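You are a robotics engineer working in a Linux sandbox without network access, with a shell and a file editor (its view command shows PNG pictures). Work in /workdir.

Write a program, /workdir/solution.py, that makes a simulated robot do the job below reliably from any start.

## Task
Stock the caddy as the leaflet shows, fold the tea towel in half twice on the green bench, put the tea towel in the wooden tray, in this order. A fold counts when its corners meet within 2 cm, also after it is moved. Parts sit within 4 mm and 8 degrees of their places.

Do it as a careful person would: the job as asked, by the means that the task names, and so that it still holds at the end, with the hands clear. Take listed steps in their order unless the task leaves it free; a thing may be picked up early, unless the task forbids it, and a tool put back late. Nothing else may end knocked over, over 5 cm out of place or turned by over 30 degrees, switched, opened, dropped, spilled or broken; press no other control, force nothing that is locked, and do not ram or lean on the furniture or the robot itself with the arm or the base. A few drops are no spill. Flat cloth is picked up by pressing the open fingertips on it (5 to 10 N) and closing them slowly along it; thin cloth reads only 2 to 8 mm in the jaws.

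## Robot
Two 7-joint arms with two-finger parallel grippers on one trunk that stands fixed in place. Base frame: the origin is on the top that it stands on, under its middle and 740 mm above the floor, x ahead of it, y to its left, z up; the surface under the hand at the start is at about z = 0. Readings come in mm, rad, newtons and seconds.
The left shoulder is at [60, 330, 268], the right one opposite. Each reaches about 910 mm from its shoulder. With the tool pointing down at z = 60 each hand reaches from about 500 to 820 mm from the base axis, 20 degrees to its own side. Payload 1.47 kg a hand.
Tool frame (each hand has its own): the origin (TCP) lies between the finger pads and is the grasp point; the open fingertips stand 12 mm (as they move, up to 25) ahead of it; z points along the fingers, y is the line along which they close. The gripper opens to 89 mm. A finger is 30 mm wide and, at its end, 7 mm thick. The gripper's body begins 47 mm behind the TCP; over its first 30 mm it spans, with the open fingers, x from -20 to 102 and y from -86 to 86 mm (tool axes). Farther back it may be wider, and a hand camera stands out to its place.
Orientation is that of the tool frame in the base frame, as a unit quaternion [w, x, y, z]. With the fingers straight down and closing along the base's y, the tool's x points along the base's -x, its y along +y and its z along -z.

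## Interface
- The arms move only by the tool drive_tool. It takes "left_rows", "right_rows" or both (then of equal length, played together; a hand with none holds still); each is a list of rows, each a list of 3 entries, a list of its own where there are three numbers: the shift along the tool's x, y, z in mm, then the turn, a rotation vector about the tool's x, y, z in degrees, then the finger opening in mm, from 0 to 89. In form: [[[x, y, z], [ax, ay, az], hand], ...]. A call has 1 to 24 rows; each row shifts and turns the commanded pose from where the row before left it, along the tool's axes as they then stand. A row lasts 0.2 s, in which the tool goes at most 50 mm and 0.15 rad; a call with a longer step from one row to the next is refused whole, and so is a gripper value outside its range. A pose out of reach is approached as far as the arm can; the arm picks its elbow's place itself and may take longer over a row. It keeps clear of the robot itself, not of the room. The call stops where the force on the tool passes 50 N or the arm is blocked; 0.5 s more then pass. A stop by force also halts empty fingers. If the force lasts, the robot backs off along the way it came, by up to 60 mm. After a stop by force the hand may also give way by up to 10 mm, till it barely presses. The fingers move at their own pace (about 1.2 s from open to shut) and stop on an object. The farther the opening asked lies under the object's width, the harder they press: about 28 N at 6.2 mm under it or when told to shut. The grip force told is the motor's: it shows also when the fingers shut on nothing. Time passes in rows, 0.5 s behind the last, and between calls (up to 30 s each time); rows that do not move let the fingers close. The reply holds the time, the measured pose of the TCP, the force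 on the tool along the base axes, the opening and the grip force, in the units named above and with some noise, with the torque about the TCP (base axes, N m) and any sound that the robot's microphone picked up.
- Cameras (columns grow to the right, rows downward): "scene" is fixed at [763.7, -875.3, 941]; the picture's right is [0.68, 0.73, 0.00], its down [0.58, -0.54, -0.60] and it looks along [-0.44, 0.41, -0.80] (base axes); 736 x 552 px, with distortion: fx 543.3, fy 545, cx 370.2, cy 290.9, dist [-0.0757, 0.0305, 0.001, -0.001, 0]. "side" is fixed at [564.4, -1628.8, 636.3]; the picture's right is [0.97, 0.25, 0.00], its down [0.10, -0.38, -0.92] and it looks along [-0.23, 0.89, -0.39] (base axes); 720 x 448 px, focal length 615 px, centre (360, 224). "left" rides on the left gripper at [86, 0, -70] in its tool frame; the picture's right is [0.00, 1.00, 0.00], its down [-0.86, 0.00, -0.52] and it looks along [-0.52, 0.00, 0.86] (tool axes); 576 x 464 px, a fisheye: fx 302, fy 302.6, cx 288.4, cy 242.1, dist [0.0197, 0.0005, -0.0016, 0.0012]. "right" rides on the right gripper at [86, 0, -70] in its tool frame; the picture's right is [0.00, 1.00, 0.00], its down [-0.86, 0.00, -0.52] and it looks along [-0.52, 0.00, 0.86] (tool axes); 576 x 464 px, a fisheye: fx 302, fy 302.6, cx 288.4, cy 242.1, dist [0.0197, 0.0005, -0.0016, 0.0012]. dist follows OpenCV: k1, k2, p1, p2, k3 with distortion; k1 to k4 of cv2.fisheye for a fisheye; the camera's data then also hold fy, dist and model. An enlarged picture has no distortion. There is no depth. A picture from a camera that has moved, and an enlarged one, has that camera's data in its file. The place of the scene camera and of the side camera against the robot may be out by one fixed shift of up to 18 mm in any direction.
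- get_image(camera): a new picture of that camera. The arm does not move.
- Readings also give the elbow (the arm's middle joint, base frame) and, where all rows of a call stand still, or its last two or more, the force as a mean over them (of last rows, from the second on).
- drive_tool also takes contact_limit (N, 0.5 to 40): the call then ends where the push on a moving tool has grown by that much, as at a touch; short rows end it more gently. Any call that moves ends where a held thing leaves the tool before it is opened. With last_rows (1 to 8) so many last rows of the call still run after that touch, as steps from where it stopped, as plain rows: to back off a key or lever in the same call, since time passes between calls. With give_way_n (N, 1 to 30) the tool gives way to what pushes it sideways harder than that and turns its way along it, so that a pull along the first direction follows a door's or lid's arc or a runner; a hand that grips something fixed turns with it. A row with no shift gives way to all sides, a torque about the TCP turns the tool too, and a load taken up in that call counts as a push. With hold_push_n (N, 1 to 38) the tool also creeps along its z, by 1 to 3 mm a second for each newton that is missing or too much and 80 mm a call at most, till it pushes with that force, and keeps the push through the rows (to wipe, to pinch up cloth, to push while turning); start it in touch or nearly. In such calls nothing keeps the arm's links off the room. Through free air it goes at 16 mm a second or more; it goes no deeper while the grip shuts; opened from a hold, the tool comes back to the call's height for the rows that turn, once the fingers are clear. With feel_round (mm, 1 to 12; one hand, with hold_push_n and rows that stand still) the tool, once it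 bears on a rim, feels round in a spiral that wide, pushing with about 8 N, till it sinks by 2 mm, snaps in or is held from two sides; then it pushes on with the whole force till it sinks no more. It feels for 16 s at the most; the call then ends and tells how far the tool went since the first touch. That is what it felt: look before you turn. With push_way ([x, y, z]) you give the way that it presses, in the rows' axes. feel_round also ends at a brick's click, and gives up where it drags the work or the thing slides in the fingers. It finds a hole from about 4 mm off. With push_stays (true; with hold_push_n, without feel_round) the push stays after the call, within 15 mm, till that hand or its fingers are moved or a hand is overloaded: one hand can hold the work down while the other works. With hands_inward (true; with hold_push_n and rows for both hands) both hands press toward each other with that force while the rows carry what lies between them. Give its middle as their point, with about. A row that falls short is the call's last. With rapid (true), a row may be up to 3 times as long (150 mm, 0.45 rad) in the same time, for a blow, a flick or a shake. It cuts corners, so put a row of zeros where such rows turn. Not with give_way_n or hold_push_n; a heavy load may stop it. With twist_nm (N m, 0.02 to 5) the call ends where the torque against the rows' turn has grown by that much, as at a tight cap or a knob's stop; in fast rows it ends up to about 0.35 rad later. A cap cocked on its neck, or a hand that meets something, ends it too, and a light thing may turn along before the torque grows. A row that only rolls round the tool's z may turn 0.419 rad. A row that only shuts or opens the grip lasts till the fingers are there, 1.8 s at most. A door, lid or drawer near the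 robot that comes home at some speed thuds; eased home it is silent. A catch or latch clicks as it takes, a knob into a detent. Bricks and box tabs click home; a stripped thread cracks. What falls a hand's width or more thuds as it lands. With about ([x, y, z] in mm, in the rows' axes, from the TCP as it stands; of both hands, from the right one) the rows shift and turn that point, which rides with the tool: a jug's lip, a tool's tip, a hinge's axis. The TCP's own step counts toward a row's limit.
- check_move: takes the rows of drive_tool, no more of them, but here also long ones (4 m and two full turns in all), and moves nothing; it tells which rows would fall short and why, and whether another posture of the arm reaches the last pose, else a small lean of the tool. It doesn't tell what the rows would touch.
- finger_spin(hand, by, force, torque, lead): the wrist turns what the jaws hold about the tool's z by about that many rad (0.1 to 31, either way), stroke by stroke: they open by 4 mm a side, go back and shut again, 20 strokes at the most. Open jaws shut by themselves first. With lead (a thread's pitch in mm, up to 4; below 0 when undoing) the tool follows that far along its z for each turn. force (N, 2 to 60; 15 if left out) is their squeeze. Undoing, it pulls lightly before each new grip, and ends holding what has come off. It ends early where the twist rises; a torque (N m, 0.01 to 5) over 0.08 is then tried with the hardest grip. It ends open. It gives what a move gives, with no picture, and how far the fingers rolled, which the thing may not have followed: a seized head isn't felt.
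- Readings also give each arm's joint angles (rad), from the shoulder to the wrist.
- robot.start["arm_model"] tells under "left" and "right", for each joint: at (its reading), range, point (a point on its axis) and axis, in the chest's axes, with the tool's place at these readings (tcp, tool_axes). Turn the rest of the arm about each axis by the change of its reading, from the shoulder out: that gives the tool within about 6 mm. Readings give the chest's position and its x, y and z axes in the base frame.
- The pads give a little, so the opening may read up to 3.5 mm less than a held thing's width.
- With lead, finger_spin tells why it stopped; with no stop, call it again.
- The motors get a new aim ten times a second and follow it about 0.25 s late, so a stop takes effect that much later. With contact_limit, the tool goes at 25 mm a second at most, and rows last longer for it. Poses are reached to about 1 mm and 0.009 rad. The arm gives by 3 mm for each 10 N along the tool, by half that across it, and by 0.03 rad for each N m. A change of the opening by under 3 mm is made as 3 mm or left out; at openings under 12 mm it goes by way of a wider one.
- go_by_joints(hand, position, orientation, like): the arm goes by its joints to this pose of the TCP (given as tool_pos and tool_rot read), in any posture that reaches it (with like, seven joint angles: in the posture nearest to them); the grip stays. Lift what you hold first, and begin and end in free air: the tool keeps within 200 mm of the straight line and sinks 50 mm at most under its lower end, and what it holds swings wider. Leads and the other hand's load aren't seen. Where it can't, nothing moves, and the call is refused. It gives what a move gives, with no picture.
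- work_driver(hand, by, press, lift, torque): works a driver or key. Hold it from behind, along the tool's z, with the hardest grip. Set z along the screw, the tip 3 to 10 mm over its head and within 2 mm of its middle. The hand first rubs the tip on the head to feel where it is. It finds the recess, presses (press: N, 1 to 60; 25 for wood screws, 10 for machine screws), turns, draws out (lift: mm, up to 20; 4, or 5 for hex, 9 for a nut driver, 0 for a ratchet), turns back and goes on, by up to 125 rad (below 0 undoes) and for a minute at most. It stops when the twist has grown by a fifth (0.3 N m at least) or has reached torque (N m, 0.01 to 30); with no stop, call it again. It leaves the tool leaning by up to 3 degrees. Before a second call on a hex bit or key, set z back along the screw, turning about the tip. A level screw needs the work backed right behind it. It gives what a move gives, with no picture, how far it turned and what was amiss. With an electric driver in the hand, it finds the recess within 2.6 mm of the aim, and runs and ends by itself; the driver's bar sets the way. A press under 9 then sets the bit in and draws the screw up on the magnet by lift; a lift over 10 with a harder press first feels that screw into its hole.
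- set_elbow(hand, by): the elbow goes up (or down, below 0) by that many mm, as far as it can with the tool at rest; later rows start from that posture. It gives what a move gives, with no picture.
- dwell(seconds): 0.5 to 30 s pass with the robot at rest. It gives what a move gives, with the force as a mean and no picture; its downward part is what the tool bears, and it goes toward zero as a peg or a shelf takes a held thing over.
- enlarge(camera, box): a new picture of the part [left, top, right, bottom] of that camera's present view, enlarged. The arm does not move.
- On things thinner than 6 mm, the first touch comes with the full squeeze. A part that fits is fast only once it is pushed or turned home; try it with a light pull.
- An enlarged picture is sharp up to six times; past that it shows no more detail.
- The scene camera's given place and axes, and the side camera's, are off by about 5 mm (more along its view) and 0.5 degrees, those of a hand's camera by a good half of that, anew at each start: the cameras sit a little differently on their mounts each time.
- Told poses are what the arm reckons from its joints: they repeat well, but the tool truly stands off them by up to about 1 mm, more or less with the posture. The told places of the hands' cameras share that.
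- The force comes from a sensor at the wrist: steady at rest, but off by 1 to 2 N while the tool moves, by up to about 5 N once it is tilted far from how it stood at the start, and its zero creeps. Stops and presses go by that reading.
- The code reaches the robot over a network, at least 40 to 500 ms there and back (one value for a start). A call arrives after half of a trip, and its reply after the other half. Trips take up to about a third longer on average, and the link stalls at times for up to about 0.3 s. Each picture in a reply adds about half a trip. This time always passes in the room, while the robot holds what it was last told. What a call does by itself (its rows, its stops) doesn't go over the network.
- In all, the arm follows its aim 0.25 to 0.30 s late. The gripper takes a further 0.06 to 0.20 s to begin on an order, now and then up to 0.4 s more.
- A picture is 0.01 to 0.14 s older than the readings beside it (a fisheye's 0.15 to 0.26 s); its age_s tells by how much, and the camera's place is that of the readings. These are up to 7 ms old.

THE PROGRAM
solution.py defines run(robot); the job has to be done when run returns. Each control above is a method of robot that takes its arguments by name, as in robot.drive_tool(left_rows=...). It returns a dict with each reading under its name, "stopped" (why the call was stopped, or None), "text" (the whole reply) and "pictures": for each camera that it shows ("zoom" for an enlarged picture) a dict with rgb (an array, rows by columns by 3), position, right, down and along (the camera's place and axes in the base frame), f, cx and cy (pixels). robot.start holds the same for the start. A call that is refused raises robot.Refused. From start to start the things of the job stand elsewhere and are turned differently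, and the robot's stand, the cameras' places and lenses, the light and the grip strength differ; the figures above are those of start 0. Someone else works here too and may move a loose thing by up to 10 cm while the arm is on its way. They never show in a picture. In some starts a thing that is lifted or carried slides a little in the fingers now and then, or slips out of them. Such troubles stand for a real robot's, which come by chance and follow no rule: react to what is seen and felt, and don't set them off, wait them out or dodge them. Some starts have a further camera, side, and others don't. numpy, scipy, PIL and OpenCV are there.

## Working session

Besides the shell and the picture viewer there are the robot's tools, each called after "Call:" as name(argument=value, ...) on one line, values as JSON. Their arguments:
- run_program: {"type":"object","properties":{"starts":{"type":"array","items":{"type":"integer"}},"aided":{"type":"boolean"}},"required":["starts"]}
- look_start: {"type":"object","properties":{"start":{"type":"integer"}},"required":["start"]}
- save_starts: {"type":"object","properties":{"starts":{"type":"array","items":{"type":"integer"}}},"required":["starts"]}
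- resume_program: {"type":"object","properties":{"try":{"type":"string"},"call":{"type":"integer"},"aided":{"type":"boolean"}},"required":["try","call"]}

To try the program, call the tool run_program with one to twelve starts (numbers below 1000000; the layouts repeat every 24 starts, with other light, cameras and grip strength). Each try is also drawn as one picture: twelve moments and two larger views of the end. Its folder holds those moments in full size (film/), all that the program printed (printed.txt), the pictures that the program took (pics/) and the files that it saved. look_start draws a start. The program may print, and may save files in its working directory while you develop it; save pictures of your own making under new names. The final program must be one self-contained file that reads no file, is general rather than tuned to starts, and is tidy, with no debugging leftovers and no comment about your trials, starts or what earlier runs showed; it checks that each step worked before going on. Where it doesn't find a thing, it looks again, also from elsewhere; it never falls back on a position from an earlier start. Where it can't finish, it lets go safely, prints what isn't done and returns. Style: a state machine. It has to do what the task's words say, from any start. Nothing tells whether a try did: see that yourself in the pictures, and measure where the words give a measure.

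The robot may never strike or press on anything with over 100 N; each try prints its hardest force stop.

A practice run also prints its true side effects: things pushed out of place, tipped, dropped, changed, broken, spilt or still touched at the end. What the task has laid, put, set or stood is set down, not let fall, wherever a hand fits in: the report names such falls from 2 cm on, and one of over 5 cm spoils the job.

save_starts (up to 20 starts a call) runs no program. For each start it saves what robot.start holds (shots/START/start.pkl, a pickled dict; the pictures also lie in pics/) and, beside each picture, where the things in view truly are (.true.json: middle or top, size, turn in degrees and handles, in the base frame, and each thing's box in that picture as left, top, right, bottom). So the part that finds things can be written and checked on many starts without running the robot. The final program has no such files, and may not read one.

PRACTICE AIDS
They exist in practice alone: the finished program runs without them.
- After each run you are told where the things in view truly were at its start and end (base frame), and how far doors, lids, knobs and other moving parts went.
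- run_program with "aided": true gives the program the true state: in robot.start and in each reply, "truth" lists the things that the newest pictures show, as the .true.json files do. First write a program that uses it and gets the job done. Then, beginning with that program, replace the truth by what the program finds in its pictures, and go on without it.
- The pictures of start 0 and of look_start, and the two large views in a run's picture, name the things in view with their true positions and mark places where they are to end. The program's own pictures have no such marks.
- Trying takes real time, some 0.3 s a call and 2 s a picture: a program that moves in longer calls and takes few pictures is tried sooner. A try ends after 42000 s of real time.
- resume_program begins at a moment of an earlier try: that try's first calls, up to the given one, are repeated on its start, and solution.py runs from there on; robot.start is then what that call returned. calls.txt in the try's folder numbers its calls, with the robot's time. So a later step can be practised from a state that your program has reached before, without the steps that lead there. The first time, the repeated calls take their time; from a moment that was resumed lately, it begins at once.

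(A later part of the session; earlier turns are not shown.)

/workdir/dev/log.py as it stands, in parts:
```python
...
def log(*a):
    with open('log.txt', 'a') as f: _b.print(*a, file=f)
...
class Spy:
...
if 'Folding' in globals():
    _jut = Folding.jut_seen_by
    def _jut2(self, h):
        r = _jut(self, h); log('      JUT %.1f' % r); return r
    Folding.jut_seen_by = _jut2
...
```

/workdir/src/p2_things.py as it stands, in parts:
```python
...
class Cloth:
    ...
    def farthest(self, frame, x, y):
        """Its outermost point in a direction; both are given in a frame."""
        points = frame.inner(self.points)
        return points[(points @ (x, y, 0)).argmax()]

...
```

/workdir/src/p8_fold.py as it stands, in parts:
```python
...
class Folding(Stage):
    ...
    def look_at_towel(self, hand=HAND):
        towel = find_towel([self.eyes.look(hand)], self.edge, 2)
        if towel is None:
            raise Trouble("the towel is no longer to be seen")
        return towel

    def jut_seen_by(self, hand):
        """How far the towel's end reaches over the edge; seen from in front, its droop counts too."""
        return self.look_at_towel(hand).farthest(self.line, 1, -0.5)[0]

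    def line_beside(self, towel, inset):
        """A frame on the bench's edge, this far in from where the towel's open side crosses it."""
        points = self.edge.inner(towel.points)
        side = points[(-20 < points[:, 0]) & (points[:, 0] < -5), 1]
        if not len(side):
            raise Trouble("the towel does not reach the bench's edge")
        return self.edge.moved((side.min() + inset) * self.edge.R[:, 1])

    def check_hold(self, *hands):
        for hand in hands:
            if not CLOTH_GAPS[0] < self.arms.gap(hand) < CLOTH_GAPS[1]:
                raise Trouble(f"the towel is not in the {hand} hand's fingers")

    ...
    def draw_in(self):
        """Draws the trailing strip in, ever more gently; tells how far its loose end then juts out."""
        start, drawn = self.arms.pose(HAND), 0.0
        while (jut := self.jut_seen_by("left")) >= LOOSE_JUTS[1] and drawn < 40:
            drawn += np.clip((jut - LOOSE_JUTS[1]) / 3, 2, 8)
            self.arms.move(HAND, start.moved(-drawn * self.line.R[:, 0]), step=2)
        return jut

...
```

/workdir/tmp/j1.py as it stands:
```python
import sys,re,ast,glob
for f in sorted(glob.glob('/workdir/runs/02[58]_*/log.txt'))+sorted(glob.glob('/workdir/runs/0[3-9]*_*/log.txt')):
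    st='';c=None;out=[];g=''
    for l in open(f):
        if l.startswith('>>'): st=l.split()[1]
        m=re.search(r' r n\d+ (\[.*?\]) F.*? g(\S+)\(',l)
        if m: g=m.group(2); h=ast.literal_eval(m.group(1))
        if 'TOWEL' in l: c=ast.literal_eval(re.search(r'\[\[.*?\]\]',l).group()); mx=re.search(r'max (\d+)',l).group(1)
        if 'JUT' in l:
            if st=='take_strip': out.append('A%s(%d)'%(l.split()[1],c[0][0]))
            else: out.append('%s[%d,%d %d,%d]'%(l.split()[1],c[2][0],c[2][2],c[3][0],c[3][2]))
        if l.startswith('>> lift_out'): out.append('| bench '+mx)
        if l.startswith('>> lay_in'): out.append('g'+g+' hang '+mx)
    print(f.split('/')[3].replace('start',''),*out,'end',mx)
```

```bash
cd /workdir; python3 - <<'E'
p='src/p8_fold.py'; s=open(p).read()
old=s[s.index("    def jut_seen_by(self, hand):"):s.index("    def line_beside(self, towel, inset):")]
s=s.replace(old,'')
s=s.replace('''    def check_hold(self, *hands):''','''    def watch_jut(self):
        """How far the towel's end reaches over the edge, as the left hand sees it from its watch.

        From there, an end that droops shows little farther out, but well aside.
        """
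        towel = self.look_at_towel("left")
        out, aside, _ = towel.farthest(self.line_beside(towel, 0), 1, -0.5)
        return max(out, aside - 14)

    def check_hold(self, *hands):''')
s=s.replace('self.jut_seen_by("left")','self.watch_jut()')
open(p,'w').write(s)
p='dev/log.py'; s=open(p).read()
s=s.replace('Folding.jut_seen_by','Folding.watch_jut').replace('_jut2(self, h)','_jut2(self)').replace('_jut(self, h)','_jut(self)')
open(p,'w').write(s)
E
grep -n "jut_seen_by" -r dev src; cat src/p7_stock.py
```

```text
# --------------------------------------------------------------------------- stocking the caddy

HAND = "right"
LEFT_HALF_TURNED = Pose(vec(510, 70, 270), hanging(-90))        # its wrist turns this way round only
LEFT_AT_REST = Pose(vec(530, 220, 230), hanging(0))
HOME = Pose(vec(370, -690, 340), hanging(0, 4, 0))
HOME_JOINTS = (0.42, 0.65, -1.7, 1.6, 0.51, 1.67, -1.28)        # the elbow is swung forward
TURNED_LOOKOUTS = [Pose(vec(210, -690, 320), hanging(180)), Pose(vec(290, -760, 300), hanging(-90))]
LOOKOUTS = [HOME, *[Pose(vec(x, y, 330), hanging(side)) for x, y, side in (
    (390, -540, 0), (300, -820, 0), (220, -680, 0), (460, -720, 0), (380, -340, 0), (290, -760, -90))]]
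SHIFTS_AT_THE_RIM = (0, 0, 1.2, -1.2, 0, 2.4, -2.4, 3.6)        # along the camera's line of sight


class Stage:
    """A part of the job as a state machine. Each state returns the next one, and the last None."""

    def __init__(self, arms, eyes, kinematics):
        self.arms, self.eyes, self.kinematics = arms, eyes, kinematics

    def obstacles(self):
        raise NotImplementedError

    def travel(self, goal, opening=89):
        """Takes the empty hand to a pose by a free way, if there is one."""
        here = self.arms.pose(HAND)
        if length(here.p - goal.p) < 5 and length(turn_of(here.R.T @ goal.R)) < 0.03:
            return True
        found = route(self.kinematics, self.arms.joints(HAND), here, goal, self.arms.opening[HAND], self.obstacles())
        if found:
            late = np.arange(len(found[0])) >= len(found[0]) // 2
            self.arms.follow({HAND: found[0]}, np.where(late, opening, self.arms.opening[HAND]))
        return bool(found)

    def look_round(self, lookouts):
        """Yields the views gathered so far, from one lookout after the other."""
        views = []
        for pose in lookouts:
            if self.travel(pose):
                views.append(self.eyes.look())
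                yield views


class Stocking(Stage):
    def __init__(self, arms, eyes, kinematics):
        super().__init__(arms, eyes, kinematics)
        self.caddy = self.leaflet = None
        self.plan = {}          # the kind of part for each hole, in the leaflet's order of steps
        self.filled = []        # holes that have their part
        self.loose = []         # parts that are not in the caddy
        self.snags = []         # points at which the fingers met something unforeseen
        self.part = self.hole = self.foot = self.grasp = self.load = self.way = None
        self.width, self.misses = 0.0, 0

    # ---- what is known of the bench

    @property
    def free_holes(self):
        return [hole for hole in HOLES if hole not in self.filled]

    def parts(self, but=None):
        stocked = [seated(self.plan[hole], self.caddy, hole) for hole in self.filled]
        return stocked + [part for part in self.loose if part is not but]

    def obstacles(self, but=None):
        fixed = [caddy_skin(self.caddy), leaflet_skin(self.leaflet)] if self.leaflet else [np.zeros((0, 3))]
        return np.vstack(fixed + self.snags + [part.skin() for part in self.parts(but)])

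    def unhidden(self, views, part):
        """The views without what stands in front of this part."""
        def in_front(view):
            return [other.skin() for other in self.parts()
                    if 12 < length(other.middle - part.middle)
                    and length((other.middle - view.camera.p)[:2]) < length((part.middle - view.camera.p)[:2])
                    and other.lean < 30]

        return [view.without(in_front(view)) for view in views]

    def is_stocked(self, views, hole):
        wanted = seated(self.plan[hole].beyond(hole.depth + 2), self.caddy, hole)
        views = self.unhidden(views, wanted)
        part, support = fit_part(views, wanted, (5, 4, 3, 2), (1.5, 1.5, 2, 1.5, 1.5, 0.01))
        fit = support * agreement(views, part_patches(part.kind), part.frame)
        shoulder = 0.7 * part.kind.height
        return (fit > GOOD_FIT * (0.45 if hole in self.filled else 1.3)
                and length(part.at(shoulder) - wanted.at(shoulder)) < 7)

    def take_stock(self, views):
        """Finds the caddy and all parts anew; tells the names of those that the views don't show."""
        bare = [view.without([part.skin() for part in self.parts()]) for view in views]
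        caddy, fit = fit_caddy(bare, self.caddy, self.free_holes, (6, 4, 3, 2))
        if fit < GOOD_FIT:
            caddy, fit = find_shifted_caddy(views, self.caddy, self.free_holes)
        if fit < GOOD_FIT:
            return ["caddy"]
        self.caddy = caddy
        filled = [hole for hole in self.plan if self.is_stocked(views, hole)]
        wanted, loose = [kind for hole, kind in self.plan.items() if hole not in filled], []
        for known in self.loose:
            part, fit = refit(self.unhidden(views, known), known, (5, 4, 3, 2))
            if fit > GOOD_FIT and part.kind in wanted:
                wanted.remove(part.kind)
                loose.append(part if length((part.middle - known.middle)[:2]) > 4 else known)
        for kind in list(wanted) if len(views) > 1 else ():
            twins = [part for part in loose + [seated(self.plan[h], caddy, h) for h in filled] if part.kind is kind]
            part, fit = find_part([view.without([twin.skin() for twin in twins]) for view in views], kind, caddy)
            if fit > GOOD_FIT:
                wanted.remove(kind)
                loose.append(part)
        if not wanted:
            self.filled, self.loose = filled, loose
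        return [kind.name for kind in wanted]

    def free_spots(self, part):
        """Places on the open bench where this part would be out of the way."""
        spots = at_height(grid(np.arange(240, 470, 25), np.arange(-940, -540, 25)), 0)
        room = np.linalg.norm(spots[:, None, :2] - self.obstacles()[:, :2], axis=2).min(1)
        merit = np.minimum(room, 130) - 0.05 * np.linalg.norm(spots - part.foot, axis=1)
        return [spots[i] for i in np.argsort(-merit)[:3] if room[i] > 70]

    # ---- moves

    def go_home(self):
        if self.travel(HOME):
            self.arms.take_posture(HAND, HOME_JOINTS)

    def holds_part(self):
        return self.load is not None and abs(self.arms.gap(HAND) - self.width) < 4

    def check_hold(self):
        if not self.holds_part():
            raise Trouble(f"the {self.part.kind.name} is not in the fingers")

    def look_at_load(self, also=()):
        """Measures how the part sits in the fingers; gives the pictures, which also show points."""
        view, tool = self.eyes.look(), self.arms.pose(HAND)
        pictures = [view, self.eyes.zoom(view, np.vstack([self.load.carried_by(tool).skin(), *also]))]
        load, fit = fit_load(pictures, tool, self.load)
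        self.check_hold()
        if fit < GOOD_FIT:
            raise Trouble(f"the {load.kind.name} can't be made out in the fingers")
        self.load = load
        return [picture.without([part.skin() for part in [load.carried_by(tool), *self.parts(self.part)]])
                for picture in pictures]

    def let_go(self):
        self.arms.grip(HAND, self.width + 8)
        self.load = None
        self.arms.move(HAND, *way_off(self.arms.pose(HAND))[1:], step=20)

    def take_on(self, errands, hole):
        """Plans the best of these errands, each a part and the point for its foot, if one works."""
        choice = choose_grasp(self.kinematics, self.arms.joints(HAND), self.arms.pose(HAND),
                              [(part, foot, self.obstacles(part)) for part, foot in errands])
        if choice:
            self.part, self.foot, self.grasp, self.way = choice
            self.hole, self.misses, self.width = hole, 0, grip_width(self.part.relative_to(self.grasp))
        return bool(choice)

    # ---- states

    def get_bearings(self):
        """Finds the leaflet and the caddy, on which the camera's mount is measured as well."""
        self.arms.move("left", LEFT_HALF_TURNED, LEFT_AT_REST)
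        self.eyes.mount = ORIGIN
        for views in self.look_round(TURNED_LOOKOUTS + LOOKOUTS):
            if len(views) > len(TURNED_LOOKOUTS):
                caddy, mount, fit = calibrate(views, find_empty_caddy(views)[0])
                views = [Picture(view.data, mount, view.covers) for view in views]
                leaflet, leaflet_fit = find_leaflet(views)
                if fit > EXACT_FIT and leaflet_fit > GOOD_FIT:
                    self.caddy, self.leaflet, self.eyes.mount = caddy, leaflet, mount
                    self.go_home()
                    return self.read_leaflet
        raise Trouble("the caddy or the leaflet is not to be seen")

    def read_leaflet(self):
        plan = self.leaflet.outer(on_plan(CORNERS * CADDY_SIZE / 2))
        for views in self.look_round([Pose(vec(360, plan[:, 1].mean() + aside, 320), hanging(0, 8, 0))
                                      for aside in (0, -80, 80)]):
            close = self.eyes.zoom(views[-1], plan)
            bottles = read_plan(close, fit_leaflet([close], self.leaflet, (6, 4, 2))[0])
            if bottles:
                self.plan = {**dict.fromkeys(BRUSH_HOLES[::-1], BRUSH), BEAKER_HOLE: BEAKER,
                             **dict(zip(BOTTLE_HOLES, bottles))}
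                return self.survey
        raise Trouble("the plan on the leaflet can't be read")

    def survey(self):
        missing = ["way to a lookout"]
        self.go_home()
        for views in self.look_round(LOOKOUTS):
            missing = self.take_stock(views)
            if not missing:
                return self.choose if self.free_holes else None
        raise Trouble("not found: " + ", ".join(missing))

    def choose(self):
        """Plans the next part's way into the caddy; failing that, makes room for it."""
        self.go_home()
        kind = next(kind for hole, kind in self.plan.items() if hole not in self.filled)
        parts = [part for part in self.loose if part.kind is kind]
        for hole in [hole for hole in self.plan if self.plan[hole] is kind and hole not in self.filled]:
            if self.take_on([(part, seated(kind, self.caddy, hole).foot) for part in parts], hole):
                return self.approach

        def distance(other):
            return distance_to_line(other.skin(), parts[0].foot, parts[0].at(kind.height + 100))

        near = [other for other in self.loose if other.kind not in (kind, BRUSH) and distance(other) < 100]
        for other in sorted(near, key=distance) + parts * (kind is not BRUSH):
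            if self.take_on([(other, spot) for spot in self.free_spots(other)], None):
                return self.approach
        self.snags = []
        raise Trouble(f"there is no way to bring the {kind.name} into the caddy")

    def approach(self):
        """Goes over the part and makes sure where it is."""
        self.arms.follow({HAND: self.way}, self.width + JAW_PLAY)
        view = self.eyes.look()
        part, fit = fit_close_up(view, self.eyes.zoom(view, self.part.skin()), self.part)
        if fit < GOOD_FIT:
            raise Trouble(f"the {part.kind.name} is no longer where it was seen")
        turn = rotation(swing(self.part.axis, part.axis)) if part.lean > 3 else np.eye(3)
        self.grasp = Pose(part.middle + turn @ (self.grasp.p - self.part.middle), turn @ self.grasp.R)
        self.loose = [part if other is self.part else other for other in self.loose]
        self.part = part
        return self.pick

    def pick(self):
        self.arms.move(HAND, over(self.grasp, APPROACH - 15), step=15)
        if self.arms.feel(HAND, self.grasp, 5, 6) > 5:
            opening = self.arms.gap(HAND)
            self.snags.append(self.arms.pose(HAND).outer([(0, side * (opening / 2 + 4), fingertip(opening))
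                                                          for side in (-1, 1)]))
            raise Trouble(f"the fingers met something on their way to the {self.part.kind.name}")
        self.arms.grip(HAND, self.width - 7)
        self.load = self.part.relative_to(self.grasp)
        self.check_hold()
        self.arms.move(HAND, lifted(self.grasp, self.load), step=15)
        self.look_at_load()
        return self.carry

    def carry(self):
        obstacles = self.obstacles(self.part)
        way = way_to_land(self.kinematics, self.arms.joints(HAND), self.arms.pose(HAND), self.load,
                          landings(self.load, self.foot, obstacles, LEAST_ROOM / 3), obstacles)
        if way is None:
            raise Trouble(f"there is no way to set the {self.part.kind.name} down as it is held")
        self.arms.follow({HAND: way})
        return self.line_up if self.hole else self.set_aside

    def set_aside(self):
        self.look_at_load()
        landing = standing(self.load, self.foot, self.arms.pose(HAND).R)
        self.arms.move(HAND, landing.raised(50), landing.raised(20), step=10)
        self.arms.feel(HAND, landing.raised(-2), 2, 4)
        self.loose = [Part(part.kind, self.foot, UP) if part is self.part else part for part in self.loose]
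        self.let_go()
        return self.survey

    def line_up(self):
        """Sees the part and its hole in the same pictures, and brings the one over the other."""
        pictures = self.look_at_load([mouth_of(self.caddy, self.hole) + self.hole.radius * circle(8)])
        caddy, fit = fit_caddy(pictures, self.caddy, self.free_holes, (6, 4, 3, 2, 1))
        if fit < GOOD_FIT:
            raise Trouble("the caddy is no longer where it was seen")
        self.caddy, self.foot = caddy, seated(self.part.kind, caddy, self.hole).foot
        here = self.arms.pose(HAND)
        held, landing = self.load.carried_by(here), standing(self.load, self.foot, here.R)
        if held.lean > 6:
            self.arms.move(HAND, here.raised(20))
            return self.carry
        if held.lean > 2:
            self.arms.move(HAND, above(landing, self.load), step=5)
            return self.line_up
        self.arms.move(HAND, landing.raised(self.hole.depth + 5), step=5)
        return self.insert

    def insert(self):
        """Lowers the part into its hole, gently at the rim; from there it goes back up."""
        here, depth = self.arms.pose(HAND), self.hole.depth
        sight = heading(angle_of(self.foot - here.outer(vec(86, 0, -70))))
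        landing = standing(self.load, self.foot + SHIFTS_AT_THE_RIM[self.misses] * sight, here.R)
        way = stepped([here, landing.raised(depth + 2.5), landing.raised(depth - 8)], 1.0)
        self.arms.play({HAND: way}, contact_limit=3)
        left = length(self.arms.pose(HAND).p - landing.p)
        if left < depth - 4.5 and self.holds_part():
            left = self.arms.feel(HAND, self.arms.pose(HAND).raised(-left), 3, 7)
        self.check_hold()
        if left < 8:
            return self.release
        self.arms.move(HAND, above(self.arms.pose(HAND), self.load), step=5)
        self.misses += 1
        if self.misses == len(SHIFTS_AT_THE_RIM):
            raise Trouble(f"the {self.part.kind.name} does not go into its hole")
        return self.line_up

    def release(self):
        self.loose = [part for part in self.loose if part is not self.part]
        self.filled.append(self.hole)
        self.snags = []
        self.let_go()
        return self.survey

    def recover(self):
        """Puts a part that is still held back where it was, and gets the hand clear."""
        here = self.arms.pose(HAND)
        if self.holds_part():
            self.arms.move(HAND, here.raised(max(0.0, 70 - self.load.carried_by(here).foot[2])), step=15)
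            back = route(self.kinematics, self.arms.joints(HAND), self.arms.pose(HAND), lifted(self.grasp, self.load),
                         self.width, self.obstacles(self.part), self.load)
            if back:
                self.arms.follow({HAND: back[0]})
            self.arms.feel(HAND, self.grasp if back else self.arms.pose(HAND).raised(-200), 3, 5)
            self.let_go()
        elif here.p[2] < 200:
            if self.load:
                self.arms.grip(HAND, self.width + 8)
            self.arms.move(HAND, over(here, 200 - here.p[2]), step=20)
        self.load = None
        return self.survey if self.plan else self.get_bearings
```

```bash
cd /workdir; sed -n 120,220p src/p5_pic.py; sed -n 1,232p src/p6_find.py
```

```text
                continue
            expected += len(used)
            pixels, normals, found = picture.edges(points[used], tangents[used], reach)
            scale = np.linalg.norm(points[used] - picture.camera.p, axis=1) / picture.focal[0]
            noise = np.hypot(0.12, 0.6 * scale)
            misses = np.array([((picture.project(outline(values + step, picture)[0][used]) - pixels) * normals).sum(1)
                               for step in np.vstack([0 * values, 0.01 * np.diag(spreads)])]) * scale / noise
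            errors.append(misses[0, found])
            slopes.append((misses[1:] - misses[0]).T[found] / 0.01)
            slack.append(np.maximum(1.0, 0.25 * reach / noise[found]))
        errors, slopes, slack = np.concatenate(errors), np.vstack(slopes), np.concatenate(slack)
        change = np.zeros(len(values))
        for _ in range(6):
            weights = (1 + ((errors + slopes @ change) / slack) ** 2 / 2) ** -2 / slack ** 2
            change = -np.linalg.solve((slopes.T * weights) @ slopes + np.eye(len(values)),
                                      (slopes.T * weights) @ errors + values / spreads)
        values = values + change * spreads
        support = (np.abs(errors + slopes @ change) < 2).sum() / expected
    return values, support


def match(pictures, patches, places, axes):
    """How well coloured patches agree with the pictures, at each of many poses of their frame.

    A patch is (colours, points, normals). Each patch has to agree; what can't be seen counts little.
    """
    scores = np.ones(len(places))
    for colours, points, normals in patches:
        points = points @ axes.transpose(0, 2, 1) + places[:, None]
        normals = np.broadcast_to(normals, points.shape[1:]) @ axes.transpose(0, 2, 1)
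        agreed, weight = 0.0, 0.0
        for picture in pictures:
            cells = picture.cells(points)
            seen = np.clip(3 * (unit(picture.camera.p - points) * normals).sum(2) - 0.5, 0, 1) * picture.clear[cells]
            agreed += (seen * picture.shows(colours, cells)).mean(1)
            weight += seen.mean(1)
        scores *= (agreed + 0.005) / (weight + 0.02)
    return scores ** (1 / len(patches))


def hand_covers(pose, opening):
    """Points round the fingers and the body of a hand, which hide things from its camera."""
    boxes = hand_boxes(opening)[:5]
    boxes[:4, 0, 1] = opening / 2 - 2
    lattice = np.array(list(itertools.product(np.linspace(0, 1, 5), repeat=3)))
    return [pose.outer((low + lattice * (high - low)) * (1, side, 1)) for low, high in boxes for side in (-1, 1)]


def search(pictures, patches, posture, area, step, turns):
    """Where in an area (its least and greatest x and y) these patches match best: (pose, score).

    Their frame keeps the posture's height and slant. It is tried wherever the first patch's
    colour shows, at steps (mm) and turned by each angle of a range.
    """
    pivot = posture.outer(patches[0][1]).mean(0)
    spots = at_height(grid(*[np.arange(low, high, step) for low, high in zip(*area)]), pivot[2])
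    votes = 0
    for picture in pictures:
        cells, shown = picture.cells(spots), picture.shows(patches[0][0]) * picture.clear > 0.7
        votes += picture.clear[cells] * np.where(ndimage.maximum_filter(shown, 13)[cells], 2, -1)

    def poses(trials):
        spins = Rotation.from_rotvec(np.outer(np.radians(trials[:, 2]), UP)).as_matrix()
        return spins @ (posture.p - pivot) + at_height(trials[:, :2], pivot[2]), spins @ posture.R

    def scores(trials):
        batches = np.array_split(trials, len(trials) // 2000 + 1)
        return np.concatenate([match(pictures, patches, *poses(batch)) for batch in batches])

    trials = np.array([(x, y, angle) for x, y, _ in spots[votes > 0] for angle in turns] or [pivot])
    seeds, dice = trials[np.argsort(-scores(trials))[:16]], np.random.default_rng(0)
    for scale in (0.8, 0.6, 0.4, 0.3, 0.2):
        trials = seeds[:, None] + scale * dice.normal(size=(len(seeds), 30, 3)) * (step, step, turns.step)
        trials[:, 0] = seeds
        marks = scores(trials.reshape(-1, 3)).reshape(len(seeds), -1)
        seeds = trials[np.arange(len(seeds)), marks.argmax(1)]
    places, axes = poses(seeds[[marks.max(1).argmax()]])
    return Pose(places[0], axes[0]), marks.max()


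class Eyes:
    """Takes pictures with the hands' cameras; only the right one's true mount is worked out."""

    def __init__(self, robot, arms):
        self.robot, self.arms, self.mount = robot, arms, ORIGIN

    def look(self, hand="right"):
        time.sleep(0.2)     # a picture lags behind the arm
        return Picture(self.robot.get_image(camera=hand)["pictures"][hand], self.mount if hand == "right" else ORIGIN,
                       hand_covers(self.arms.pose(hand), self.arms.gap(hand)))

    def zoom(self, view, points):
        """An enlarged picture of the part of the present view in which these points lie."""
        pixels, size = view.project(points), vec(*view.rgb.shape[1::-1])
        half = np.clip(np.ptp(pixels, axis=0).max() / 2 + 14, 48, size.min() / 2 - 2)
        middle = np.clip((pixels.min(0) + pixels.max(0)) / 2, half, size - half)
        box = np.r_[middle - half, middle + half].astype(int).tolist()
        return Picture(self.robot.enlarge(camera="right", box=box)["pictures"]["zoom"], self.mount, view.covers)


# --------------------------------------------------------------------------------- finding things

GOOD_FIT, EXACT_FIT = 0.35, 0.8                 # on a scale from 0 to 1
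WOOD = ("wood", "dark wood")                    # in light and in shade
RIGHT_SIDE = ((-200, -1100), (600, -100))       # areas: their least and their greatest x and y
MIDDLE = ((0, -700), (660, 300))
CELL = 1.0


def joined(pieces):
    """Pieces of an outline, each as (points, tangents, facing), as one."""
    return [np.concatenate([np.broadcast_to(piece[i], piece[0].shape[:1 if i == 2 else 2]) for piece in pieces])
            for i in range(3)]


def straight(start, end, count, facing=True):
    return start + np.outer(np.linspace(0.06, 0.94, count), end - start), unit(end - start), facing


def polygon(corners, count):
    return [straight(start, end, count) for start, end in zip(corners, np.roll(corners, -1, 0))]


def nudged(pose, values):
    """The pose shifted by the first three values and turned by the rest (degrees)."""
    return Pose(pose.p + values[:3], rotation(np.radians(values[3:6])) @ pose.R)


def agreement(pictures, patches, pose):
    return match(pictures, patches, pose.p[None], pose.R[None])[0]


def caddy_patches(*groups_of_holes):
    top = grid(np.linspace(-0.48, 0.48, 13), (-0.45, 0.07, 0.45)) * CADDY_SIZE
    return [(("wood",), at_height(top, CADDY_TOP), UP)] + [
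        (("dark wood",), np.vstack([(hole.x, hole.y, CADDY_TOP) + 0.5 * hole.radius * circle(4) for hole in holes]), UP)
        for holes in groups_of_holes]


def caddy_outline(caddy, eye, holes):
    corners = caddy.outer(at_height(CORNERS * CADDY_SIZE / 2, 0))
    pieces = []
    for start, end in zip(corners, np.roll(corners, -1, 0)):
        outward = unit(np.cross(end - start, UP)) @ (eye - start)
        pieces += [straight(start + CADDY_TOP * UP, end + CADDY_TOP * UP, 20, not -10 < outward < 25),
                   straight(start, end, 10, outward > 25)]
    for hole in holes:
        ring = circle(28) @ caddy.R.T
        pieces.append((mouth_of(caddy, hole) + hole.radius * ring, np.cross(UP, ring), True))
    return joined(pieces)


def fit_caddy(pictures, caddy, free_holes, reaches):
    """The caddy, fitted closer, and how well it then fits."""
    values, support = fit_edges(pictures, lambda values, picture: caddy_outline(
        nudged(caddy, values), picture.camera.p, free_holes), (5, 5, 1, 0.01, 0.01, 2), reaches)
    caddy = nudged(caddy, values)
    return caddy, support * agreement(pictures, caddy_patches(), caddy)


def find_empty_caddy(pictures):
    patches = caddy_patches((BEAKER_HOLE, *BOTTLE_HOLES), BRUSH_HOLES)
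    caddy, _ = search(pictures, patches, ORIGIN, RIGHT_SIDE, 12, range(0, 360, 6))
    return fit_caddy(pictures, caddy, HOLES, (12, 8, 5, 3))


def find_shifted_caddy(pictures, known, free_holes):
    area = (known.p[:2] - 130, known.p[:2] + 130)
    caddy, _ = search(pictures, caddy_patches(), known, area, 8, range(-60, 61, 6))
    return fit_caddy(pictures, caddy, free_holes, (15, 12, 8, 5, 3))


def calibrate(pictures, rough):
    """Fits a hand camera's mount, and the caddy, to pictures taken from different sides."""
    def fit_from(caddy):
        def outline(values, picture):
            points, tangents, facing = caddy_outline(nudged(caddy, values), picture.camera.p, HOLES)
            return picture.camera.outer(nudged(ORIGIN, values[6:]).inner(picture.camera.inner(points))), tangents, facing

        values, support = fit_edges(pictures, outline, (10, 10, 0.01, 0.01, 0.01, 4, 3, 3, 3, 0.3, 0.3, 0.3),
                                    (12, 8, 5, 3, 2, 1.5))
        return nudged(caddy, values), nudged(ORIGIN, values[6:]), support

    shifts = at_height(grid((0, -7, 7), (0, -7, 7)), -rough.p[2])
    return max((fit_from(rough.moved(shift)) for shift in shifts), key=lambda fit: fit[2])


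def part_outline(part, eye):
    kind, axis = part.kind, part.axis
    outward = eye - part.foot - ((eye - part.foot) @ axis) * axis
    front, distance = unit(outward + 1e-9), length(outward)
    side = np.cross(axis, front)
    ring = circle(40) @ np.array([front, side, axis])
    tangents, pieces = np.cross(axis, ring), []
    for start, end, radius, colour in kind.bands:
        cosine = min(radius / distance, 1)
        for sign in (-1, 1):
            offset = radius * (cosine * front + sign * np.sqrt(1 - cosine ** 2) * side)
            pieces.append(straight(part.at(start + 1) + offset, part.at(end - 3) + offset, int((end - start) / 3),
                                   cosine < 0.6 and colour not in (None, "wood")))
    for where, radius in kind.seams:
        points = part.at(where) + radius * ring
        pieces.append((points, tangents, (ring * unit(eye - points)).sum(1) > 0.15))
    for where, radius, rounding in kind.ends:
        sign = 1 if where else -1
        cores = part.at(where - sign * rounding) + (radius - rounding) * ring
        normals = unit(np.cross(tangents, eye - cores))
        normals *= np.sign(normals @ axis * sign)[:, None]
        pieces.append((cores + rounding * normals, tangents, (normals * ring).sum(1) > 0))
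    top = part.at(kind.height)
    pieces.append((top + kind.mouth * ring, tangents, kind.mouth > 0 and unit(eye - top) @ axis > 0.3))
    return joined(pieces)


def fit_part(pictures, part, reaches, spreads, axes=ORIGIN.R):
    """Fits a part to the pictures' edges; the spreads are along and about the axes (mm, degrees)."""
    def moved(values):
        axis = rotation(axes @ np.radians(values[3:])) @ part.axis
        return Part(part.kind, part.middle + axes @ values[:3] - axis * part.kind.height / 2, axis)

    values, support = fit_edges(pictures, lambda values, picture: part_outline(moved(values), picture.camera.p),
                                spreads, reaches)
    return moved(values), support


def part_patches(kind):
    """A part's colours, in a frame that lies in its foot and has z along it."""
    ring, patches = circle(8), {}
    for start, end, radius, colour in kind.bands:
        for where in np.linspace(start + 3, end - 3, 2 + int((end - start) / 25)):
            patches.setdefault(colour, []).append((where * UP + radius * ring, ring))
        if start == 0 or end == kind.height:
            patches[colour].append((bool(start) * end * UP + 0.7 * radius * ring, 0 * ring + (UP if start else -UP)))
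    if kind.mouth:
        patches[kind.colour].append((kind.height * UP + kind.mouth * ring, 0 * ring + UP))
    return [(WOOD if colour == "wood" else (colour,), *map(np.vstack, zip(*pieces)))
            for colour, pieces in patches.items() if colour]


def refit(pictures, part, reaches):
    """A part that stands or lies somewhere, fitted closer, and how well it then fits (0 to 1)."""
    rise, tilt = (0.7, 0.3) if part.lean < 5 else (5, 3)
    part, support = fit_part(pictures, part, reaches, (4, 4, rise, tilt, tilt, 5))
    return part, support * agreement(pictures, part_patches(part.kind), part.frame)


def fit_close_up(view, zoom, part):
    """A part that is seen from close by, fitted from both sides, and how well it then fits."""
    starts = [replace(part, foot=part.foot + shift * view.camera.R[:, 0]) for shift in (0, -4, 4)]
    part, support = max((fit_part([zoom], start, (6, 5, 3, 2, 1), (4, 4, 3, 2, 2, 3)) for start in starts),
                        key=lambda fit: fit[1])
    return part, support * agreement([view], part_patches(part.kind), part.frame)


def find_part(pictures, kind, caddy):
    """The best match for a part that stands or lies on the bench, the brush rest or the caddy."""
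    top = caddy_skin(caddy)[:, :2]
    bases = [(0, RIGHT_SIDE), (CADDY_TOP, (top.min(0), top.max(0)))] + [(REST_TOP, RIGHT_SIDE)] * (kind is BRUSH)
    found = []
    for height, area in bases:
        lying = (Pose((height + kind.radius) * UP, rotation(np.radians((0, 90, 0)))), range(0, 360, 12))
        for posture, turns in [lying] + [(ORIGIN.raised(height), range(1))] * (kind is not BRUSH):
            pose, _ = search(pictures, part_patches(kind), posture, area, 7, turns)
            found.append(refit(pictures, Part(kind, pose.p, pose.R[:, 2]), (6, 5, 4, 3, 2)))
    return max(found, key=lambda fit: fit[1])


def fit_load(pictures, tool, load):
    """Where a part sits in the fingers, and how well it fits.

    A swing between the fingers hardly shows to the hand's camera, so it is believed only where
    it fits clearly better than a mere slide.
    """
    def best(starts, play):
        fits = [fit_part(pictures[-1:], start.carried_by(tool), reaches, (4, 4, 4, 2, play, 2), tool.R)
                for start in starts for reaches in ((2, 1, 0.7), (5, 4, 3, 2, 1, 0.7))]
        return max(fits, key=lambda fit: fit[1] - 0.03 * length(np.cross(tool.inner(fit[0].foot) - load.foot, load.axis)))

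    def likeliest(swings):
        trials = [Pose(turn @ (load.foot - slid * load.axis) + (shifted, 0, 0), turn @ load.frame.R)
                  for turn in [rotation(np.radians((0, swung, 0))) for swung in swings]
                  for slid, shifted in itertools.product(range(-9, 25, 3), range(-12, 13, 3))]
        scores = match(pictures[:1], part_patches(load.kind), tool.outer([trial.p for trial in trials]),
                       tool.R @ np.array([trial.R for trial in trials]))
        return [Part(load.kind, trials[i].p, trials[i].R[:, 2]) for i in np.argsort(-scores)[:3]]

    slid, swung = best([load] + likeliest([0]), 0.01), best([load] + likeliest(range(-24, 25, 3)), 3)
    part, support = swung if swung[1] > slid[1] + 0.1 else slid
    return part.relative_to(tool), support


def on_plan(points):
    """Points of the caddy's top, as they are drawn on the leaflet, in the leaflet's frame."""
    return SHEET.outer(at_height(PLAN_MIDDLE + PLAN_SCALE * np.asarray(points)[:, :2], 0))


def leaflet_patches():
    def ring(hole, radius):
        return on_plan((hole.x, hole.y, 0) + radius * circle(6))

    front, along = SHEET.R[:, 2], np.linspace(-205, 205, 12)
    return [(("blue",), ring(BEAKER_HOLE, 15), front),
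            (WOOD, on_plan(grid(np.linspace(-110, 110, 6), (-47, 12, 47))), front),
            (("white",), SHEET.outer(at_height(grid(along, (5, 18, 145)), 0)), front),
            (("green", *WOOD), at_height(grid(along, [-12]), 0), UP)]


def leaflet_outline(leaflet):
    page = SHEET.outer(at_height((CORNERS + (0, 1)) * SHEET_SIZE / 2, 0))
    return joined(polygon(leaflet.outer(page), 25) + polygon(leaflet.outer(on_plan(CORNERS * CADDY_SIZE / 2)), 15))


def fit_leaflet(pictures, leaflet, reaches):
    values, support = fit_edges(pictures, lambda values, _: leaflet_outline(nudged(leaflet, values)),
                                (8, 8, 1, 0.01, 0.01, 3), reaches)
    leaflet = nudged(leaflet, values)
    return leaflet, support * agreement(pictures, leaflet_patches(), leaflet)


def find_leaflet(pictures):
    leaflet, _ = search(pictures, leaflet_patches(), ORIGIN, RIGHT_SIDE, 6, range(0, 360, 4))
    return fit_leaflet(pictures, leaflet, (15, 10, 6, 4, 3))


def read_plan(picture, leaflet):
    """The bottles in the order of their holes, as the leaflet's plan shows them; None if unclear."""
    shares = {}
    for hole, colour in itertools.product(BOTTLE_HOLES, BOTTLES):
        cells = picture.cells(leaflet.outer(on_plan((hole.x, hole.y, 0) + 14.5 * circle(40))))
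        shares[hole, colour] = (picture.shows((colour,), cells) * picture.clear[cells]).mean()
    orders = sorted((sum(shares[pair] for pair in zip(BOTTLE_HOLES, order)), order)
                    for order in itertools.permutations(BOTTLES))
```

```bash
cd /workdir; grep -l "PRINT" runs/028_*/log.txt; for k in 106 107 110; do echo == $k; grep -A3 -B3 "## PRINT" runs/028_start$k/log.txt | cut -c1-170 | head -24; grep "find_part" runs/028_start$k/log.txt | tail -2; done; cat dev/brief.sh; dev/brief.sh 028 | cut -c1-200
```

```text
runs/028_start105/log.txt
runs/028_start106/log.txt
runs/028_start107/log.txt
runs/028_start110/log.txt
== 106
   drive 292.2 r n11 [348.7, -700.4, 111.4] F[-0.4, 0.3, 0.2] g37.3(0.2) q[0.4, 0.7, -1.4, 2.1, 0.9, 1.1, -1.5]  
   drive 294.5 r n2 [349.0, -700.4, 111.4] F[-0.4, 0.4, 0.4] g25.2(22.1) q[0.4, 0.7, -1.4, 2.1, 0.9, 1.1, -1.5]  
   drive 296.2 r n4 [349.0, -699.4, 169.3] F[0.2, -0.1, 0.4] g14.8(0.0) q[0.5, 0.7, -1.6, 2.1, 0.8, 1.2, -1.5] stopped in row 4 (right hand): the held thing left the tool
## PRINT pick: stopped in row 4 (right hand): the held thing left the tool; the commanded pose is now the measured one
>> recover 296.2 
   drive 298.0 r n2 [349.1, -699.0, 169.3] F[-0.4, -0.2, 0.4] g32.8(0.1) q[0.5, 0.7, -1.6, 2.1, 0.8, 1.2, -1.5]  
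   drive 299.4 r n2 [348.9, -699.6, 200.5] F[-0.5, 0.3, 0.1] g32.8(0.0) q[0.5, 0.7, -1.7, 2.0, 0.7, 1.3, -1.4]  
      find_part orange bottle [ 431.86 -735.33   50.56] 0deg fit 0.64
      find_part black bottle [ 348.99 -698.74   50.09] 0deg fit 0.78
== 107
>> carry 227.9 
   drive 233.5 r n16 [344.0, -652.8, 178.1] F[-0.1, 0.0, -1.0] g24.7(26.6) q[0.6, 1.0, -1.8, 2.2, 1.0, 1.4, 0.1]  
   drive 235.2 r n16 [304.5, -636.1, 181.6] F[0.1, 0.0, -0.1] g18.0(0.1) q[0.7, 1.1, -1.9, 2.3, 1.0, 1.5, 0.5] stopped in row 6 (right hand): the held thing left the tool
## PRINT carry: stopped in row 6 (right hand): the held thing left the tool; the commanded pose is now the measured one
>> recover 235.2 
   drive 236.8 r n2 [304.3, -636.2, 181.5] F[0.0, -0.1, -0.2] g32.9(0.1) q[0.7, 1.1, -1.9, 2.3, 1.0, 1.5, 0.5]  
   drive 237.7 r n1 [304.1, -635.6, 200.2] F[0.0, 0.1, -0.4] g32.9(0.1) q[0.7, 1.1, -2.0, 2.3, 1.0, 1.5, 0.5]  
      find_part black bottle [ 338.56 -704.3    50.26] 0deg fit 0.76
      find_part orange bottle [ 318.65 -643.15   50.55] 0deg fit 0.60
== 110
   drive 165.0 r n1 [203.5, -844.1, 117.8] F[0.3, 0.2, 0.0] g62.0(0.0) q[-0.4, 0.6, -1.1, 1.9, 0.6, 1.0, -1.7]  
   drive 168.3 r n12 [204.4, -844.8, 62.8] F[0.0, 0.1, 0.0] g62.0(0.1) q[-0.4, 0.7, -1.0, 1.9, 0.7, 0.9, -1.8]  
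   drive 170.0 r n2 [204.5, -844.7, 62.8] F[0.1, 0.1, 0.0] g42.8(0.1) q[-0.4, 0.7, -1.0, 1.9, 0.7, 0.9, -1.8]  
## PRINT pick: the beaker is not in the fingers
>> recover 170.0 
   drive 171.6 r n2 [204.5, -844.7, 62.8] F[0.2, 0.2, 0.1] g58.0(0.1) q[-0.4, 0.7, -1.0, 1.9, 0.7, 0.9, -1.8]  
   drive 173.8 r n7 [204.6, -843.8, 200.2] F[0.2, 0.2, -0.3] g58.0(0.0) q[-0.3, 0.5, -1.2, 1.8, 0.5, 1.2, -1.6]  
      find_part black bottle [ 310.92 -709.04   50.  ] 0deg fit 0.73
      find_part beaker [ 269.79 -831.14   35.29] 0deg fit 0.78
#!/bin/bash
# brief.sh run-prefix
for d in /workdir/runs/$1_*; do echo "== $d"; grep -E '^(>>|##)' $d/log.txt | awk '/^##/{printf "\n%s\n",$0; next}{s=$2; if(s=="approach") printf "\n[%s %s %s] ",$3,$4,$5; else printf "%s ",substr(s,1,4)}' | cut -c1-260; echo; done
== /workdir/runs/028_start100
get_ read surv choo 
[35.2 brush ] pick carr line inse rele surv choo 
[70.1 brush ] pick carr line inse rele surv choo 
[102.9 brush ] pick carr line inse line inse rele surv choo 
[140.3 beaker ] pick carr line inse rele surv choo 
[170.9 purple bottle] pick carr line inse rele surv choo 
[200.9 orange bottle] pick carr line inse rele surv choo 
[229.3 black bottle] pick carr line inse rele surv begi look pinc drap look take turn fold look lift lay_ look 
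## END

== /workdir/runs/028_start101
get_ read surv choo 
[35.1 brush ] pick carr line inse rele surv choo 
[67.5 brush ] pick carr line inse rele surv choo 
[99.6 brush ] pick carr line inse rele surv choo 
[130.3 beaker ] pick carr line inse rele surv choo 
[160.1 purple bottle] pick carr line inse rele surv choo 
[190.6 orange bottle] pick carr line inse rele surv choo 
[219.8 black bottle] pick carr line inse rele surv begi look pinc drap look take turn fold look lift lay_ look 
## END

== /workdir/runs/028_start102
get_ read surv choo 
[38.6 brush ] pick carr line inse rele surv choo 
[72.9 brush ] pick carr line inse rele surv choo 
[109.7 brush ] pick carr line inse line inse rele surv choo 
[151.4 beaker ] pick carr line inse rele surv choo 
[182.3 purple bottle] pick carr line inse rele surv choo 
[214.7 orange bottle] pick carr line inse rele surv choo 
[246.7 black bottle] pick carr line inse rele surv begi look pinc drap look take turn fold look lift lay_ look 
## END

== /workdir/runs/028_start103
get_ read surv choo 
[40.2 brush ] pick carr line inse rele surv choo 
[75.8 brush ] pick carr line inse rele surv choo 
[123.0 brush ] pick carr line inse rele surv choo 
[159.1 beaker ] pick carr line inse rele surv choo 
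[191.7 purple bottle] pick carr line inse rele surv choo 
[226.6 orange bottle] pick carr line inse rele surv choo 
[260.0 black bottle] pick carr line inse rele surv begi look pinc drap look take turn fold look lift lay_ look 
## END

== /workdir/runs/028_start104
get_ read surv choo 
[36.9 brush ] pick carr line inse line inse rele surv choo 
[75.9 brush ] pick carr line inse rele surv choo 
[109.3 brush ] pick carr line inse rele surv choo 
[142.7 beaker ] pick carr line inse rele surv choo 
[172.6 purple bottle] pick carr line inse rele surv choo 
[204.2 orange bottle] pick carr line inse rele surv choo 
[234.7 black bottle] pick carr line inse rele surv begi look pinc drap look take turn fold look lift lay_ look 
## END

== /workdir/runs/028_start105
get_ read surv choo 
[36.2 brush ] pick carr line inse rele surv choo 
[68.5 brush ] pick carr line inse rele surv choo 
[100.3 brush ] pick carr line inse line inse line inse rele surv choo 
[148.5 beaker ] 
## PRINT approach: the beaker is no longer where it was seen
reco surv choo 
[161.2 beaker ] pick carr line inse rele surv choo 
[190.4 purple bottle] pick carr line inse rele surv choo 
[219.2 orange bottle] pick carr line inse rele surv choo 
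[258.7 black bottle] pick carr line inse rele surv begi look pinc drap look take turn fold look lift lay_ look 
## END

== /workdir/runs/028_start106
get_ read surv choo 
[42.9 brush ] pick carr line inse rele surv choo 
[82.7 brush ] pick carr line inse rele surv choo 
[123.5 brush ] pick carr line inse rele surv choo 
[169.6 beaker ] pick carr line inse rele surv choo 
[206.7 purple bottle] pick carr line inse rele surv choo 
[244.9 orange bottle] pick carr line inse rele surv choo 
[282.7 black bottle] pick 
## PRINT pick: stopped in row 4 (right hand): the held thing left the tool; the commanded pose is now the measured one
reco surv choo 
[301.4 black bottle] pick carr line inse rele surv begi look pinc drap look take turn fold look lift lay_ look 
## END

== /workdir/runs/028_start107
get_ read surv choo 
[38.3 brush ] pick carr line inse rele surv choo 
[72.0 brush ] pick carr line inse rele surv choo 
[106.9 brush ] pick carr line inse line inse rele surv choo 
[154.5 beaker ] pick carr line inse rele surv choo 
[185.9 purple bottle] pick carr line inse rele surv choo 
[216.3 orange bottle] pick carr 
## PRINT carry: stopped in row 6 (right hand): the held thing left the tool; the commanded pose is now the measured one
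reco surv choo 
[248.7 orange bottle] pick carr line inse rele surv choo 
[290.9 black bottle] pick carr line inse rele surv begi look pinc drap look take turn fold look lift lay_ look 
## END

== /workdir/runs/028_start108
get_ read surv choo 
[66.4 brush ] pick carr line inse rele surv choo 
[97.1 brush ] pick carr line inse rele surv choo 
[128.7 brush ] pick carr line inse rele surv choo 
[160.6 beaker ] pick carr line inse rele surv choo 
[188.3 purple bottle] pick carr line inse rele surv choo 
[218.1 orange bottle] pick carr line inse rele surv choo 
[246.1 black bottle] pick carr line inse rele surv begi look pinc drap look take turn fold look lift lay_ look 
## END

== /workdir/runs/028_start109
get_ read surv choo 
[35.5 brush ] pick carr line inse rele surv choo 
[66.3 brush ] pick carr line inse rele surv choo 
[97.5 brush ] pick carr line inse rele surv choo 
[139.7 beaker ] pick carr line inse rele surv choo 
[168.3 purple bottle] pick carr line inse rele surv choo 
[195.9 orange bottle] pick carr line inse rele surv choo 
[223.1 black bottle] pick carr line inse rele surv begi look pinc drap look take turn fold look lift lay_ look 
## END

== /workdir/runs/028_start110
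get_ read surv choo 
[42.9 brush ] pick carr line inse rele surv choo 
[82.3 brush ] pick carr line inse rele surv choo 
[119.3 brush ] pick carr line inse rele surv choo 
[158.5 beaker ] pick 
## PRINT pick: the beaker is not in the fingers
reco surv choo 
[184.9 beaker ] pick carr line inse rele surv choo 
[218.0 purple bottle] pick carr line inse rele surv choo 
[252.7 orange bottle] pick carr line inse rele surv choo 
[286.9 black bottle] pick carr line inse rele surv begi look pinc drap look take turn fold look lift lay_ look 
## END

== /workdir/runs/028_start111
get_ read surv choo 
[37.7 brush ] pick carr line inse rele surv choo 
[70.1 brush ] pick carr line inse rele surv choo 
[105.0 brush ] pick carr line inse rele surv choo 
[138.2 beaker ] pick carr line inse rele surv choo 
[170.8 purple bottle] pick carr line inse rele surv choo 
[201.9 orange bottle] pick carr line inse rele surv choo 
[233.6 black bottle] pick carr line inse rele surv begi look pinc drap look take turn fold look lift lay_ look 
## END
```

```bash
cd /workdir; cat dev/var.py dev/cadonly.py dev/towel.py dev/ids.py | head -60; cat dev/mk.sh
```

```text
# ---- dev: variants
_hold = Folding.check_hold
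def _check(self, *h):
    self.eyes.robot.get_image(camera='scene'); return _hold(self, *h)
Folding.check_hold = _check
def _stop(self): self.eyes.look(); return None
Folding.recover = _stop

# ---- dev: caddy only
Folding.begin = lambda self: None

# ---- dev: towel only
Stocking.read_leaflet = lambda self: None
IDS = {(384.7, -72.2, 345.2): 0, (459.4, -56.3, 230.6): 1, (454.8, -86.5, 271.0): 2, (455.0, -85.5, 288.8): 3, (462.4, -22.4, 311.7): 4, (462.9, -5.9, 307.7): 5, (387.0, -60.1, 293.4): 6, (390.0, -34.9, 312.4): 7, (462.8, -18.5, 276.0): 8, (461.7, -29.6, 340.3): 9, (388.5, -48.7, 296.2): 10, (463.3, -8.0, 352.5): 11, (454.8, -85.1, 288.8): 12, (461.8, -26.7, 299.6): 13, (454.3, -89.9, 270.9): 14, (389.9, -36.6, 279.3): 15, (458.0, -69.3, 231.5): 16, (389.5, -41.6, 303.5): 17, (491.8, -80.0, 231.0): 18, (462.8, -6.6, 269.2): 19, (518.0, -4.3, 277.6): 20, (462.8, -7.0, 345.6): 21, (388.4, -52.2, 322.3): 22, (389.7, -41.6, 280.7): 23, (456.2, -79.1, 282.1): 24, (389.3, -44.1, 312.6): 25, (506.5, -12.8, 284.2): 26, (389.1, -43.9, 308.2): 27}
def start_id(robot):
    p = np.array(robot.start["left_tool_pos"])
    return IDS[min(IDS, key=lambda k: np.abs(p-k).sum())]
#!/bin/bash
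# mk.sh "variant" files...
cd /workdir; v="$1"; shift; (cd dev; cat "$@"; echo "VARIANT = $v") > solution.py
```

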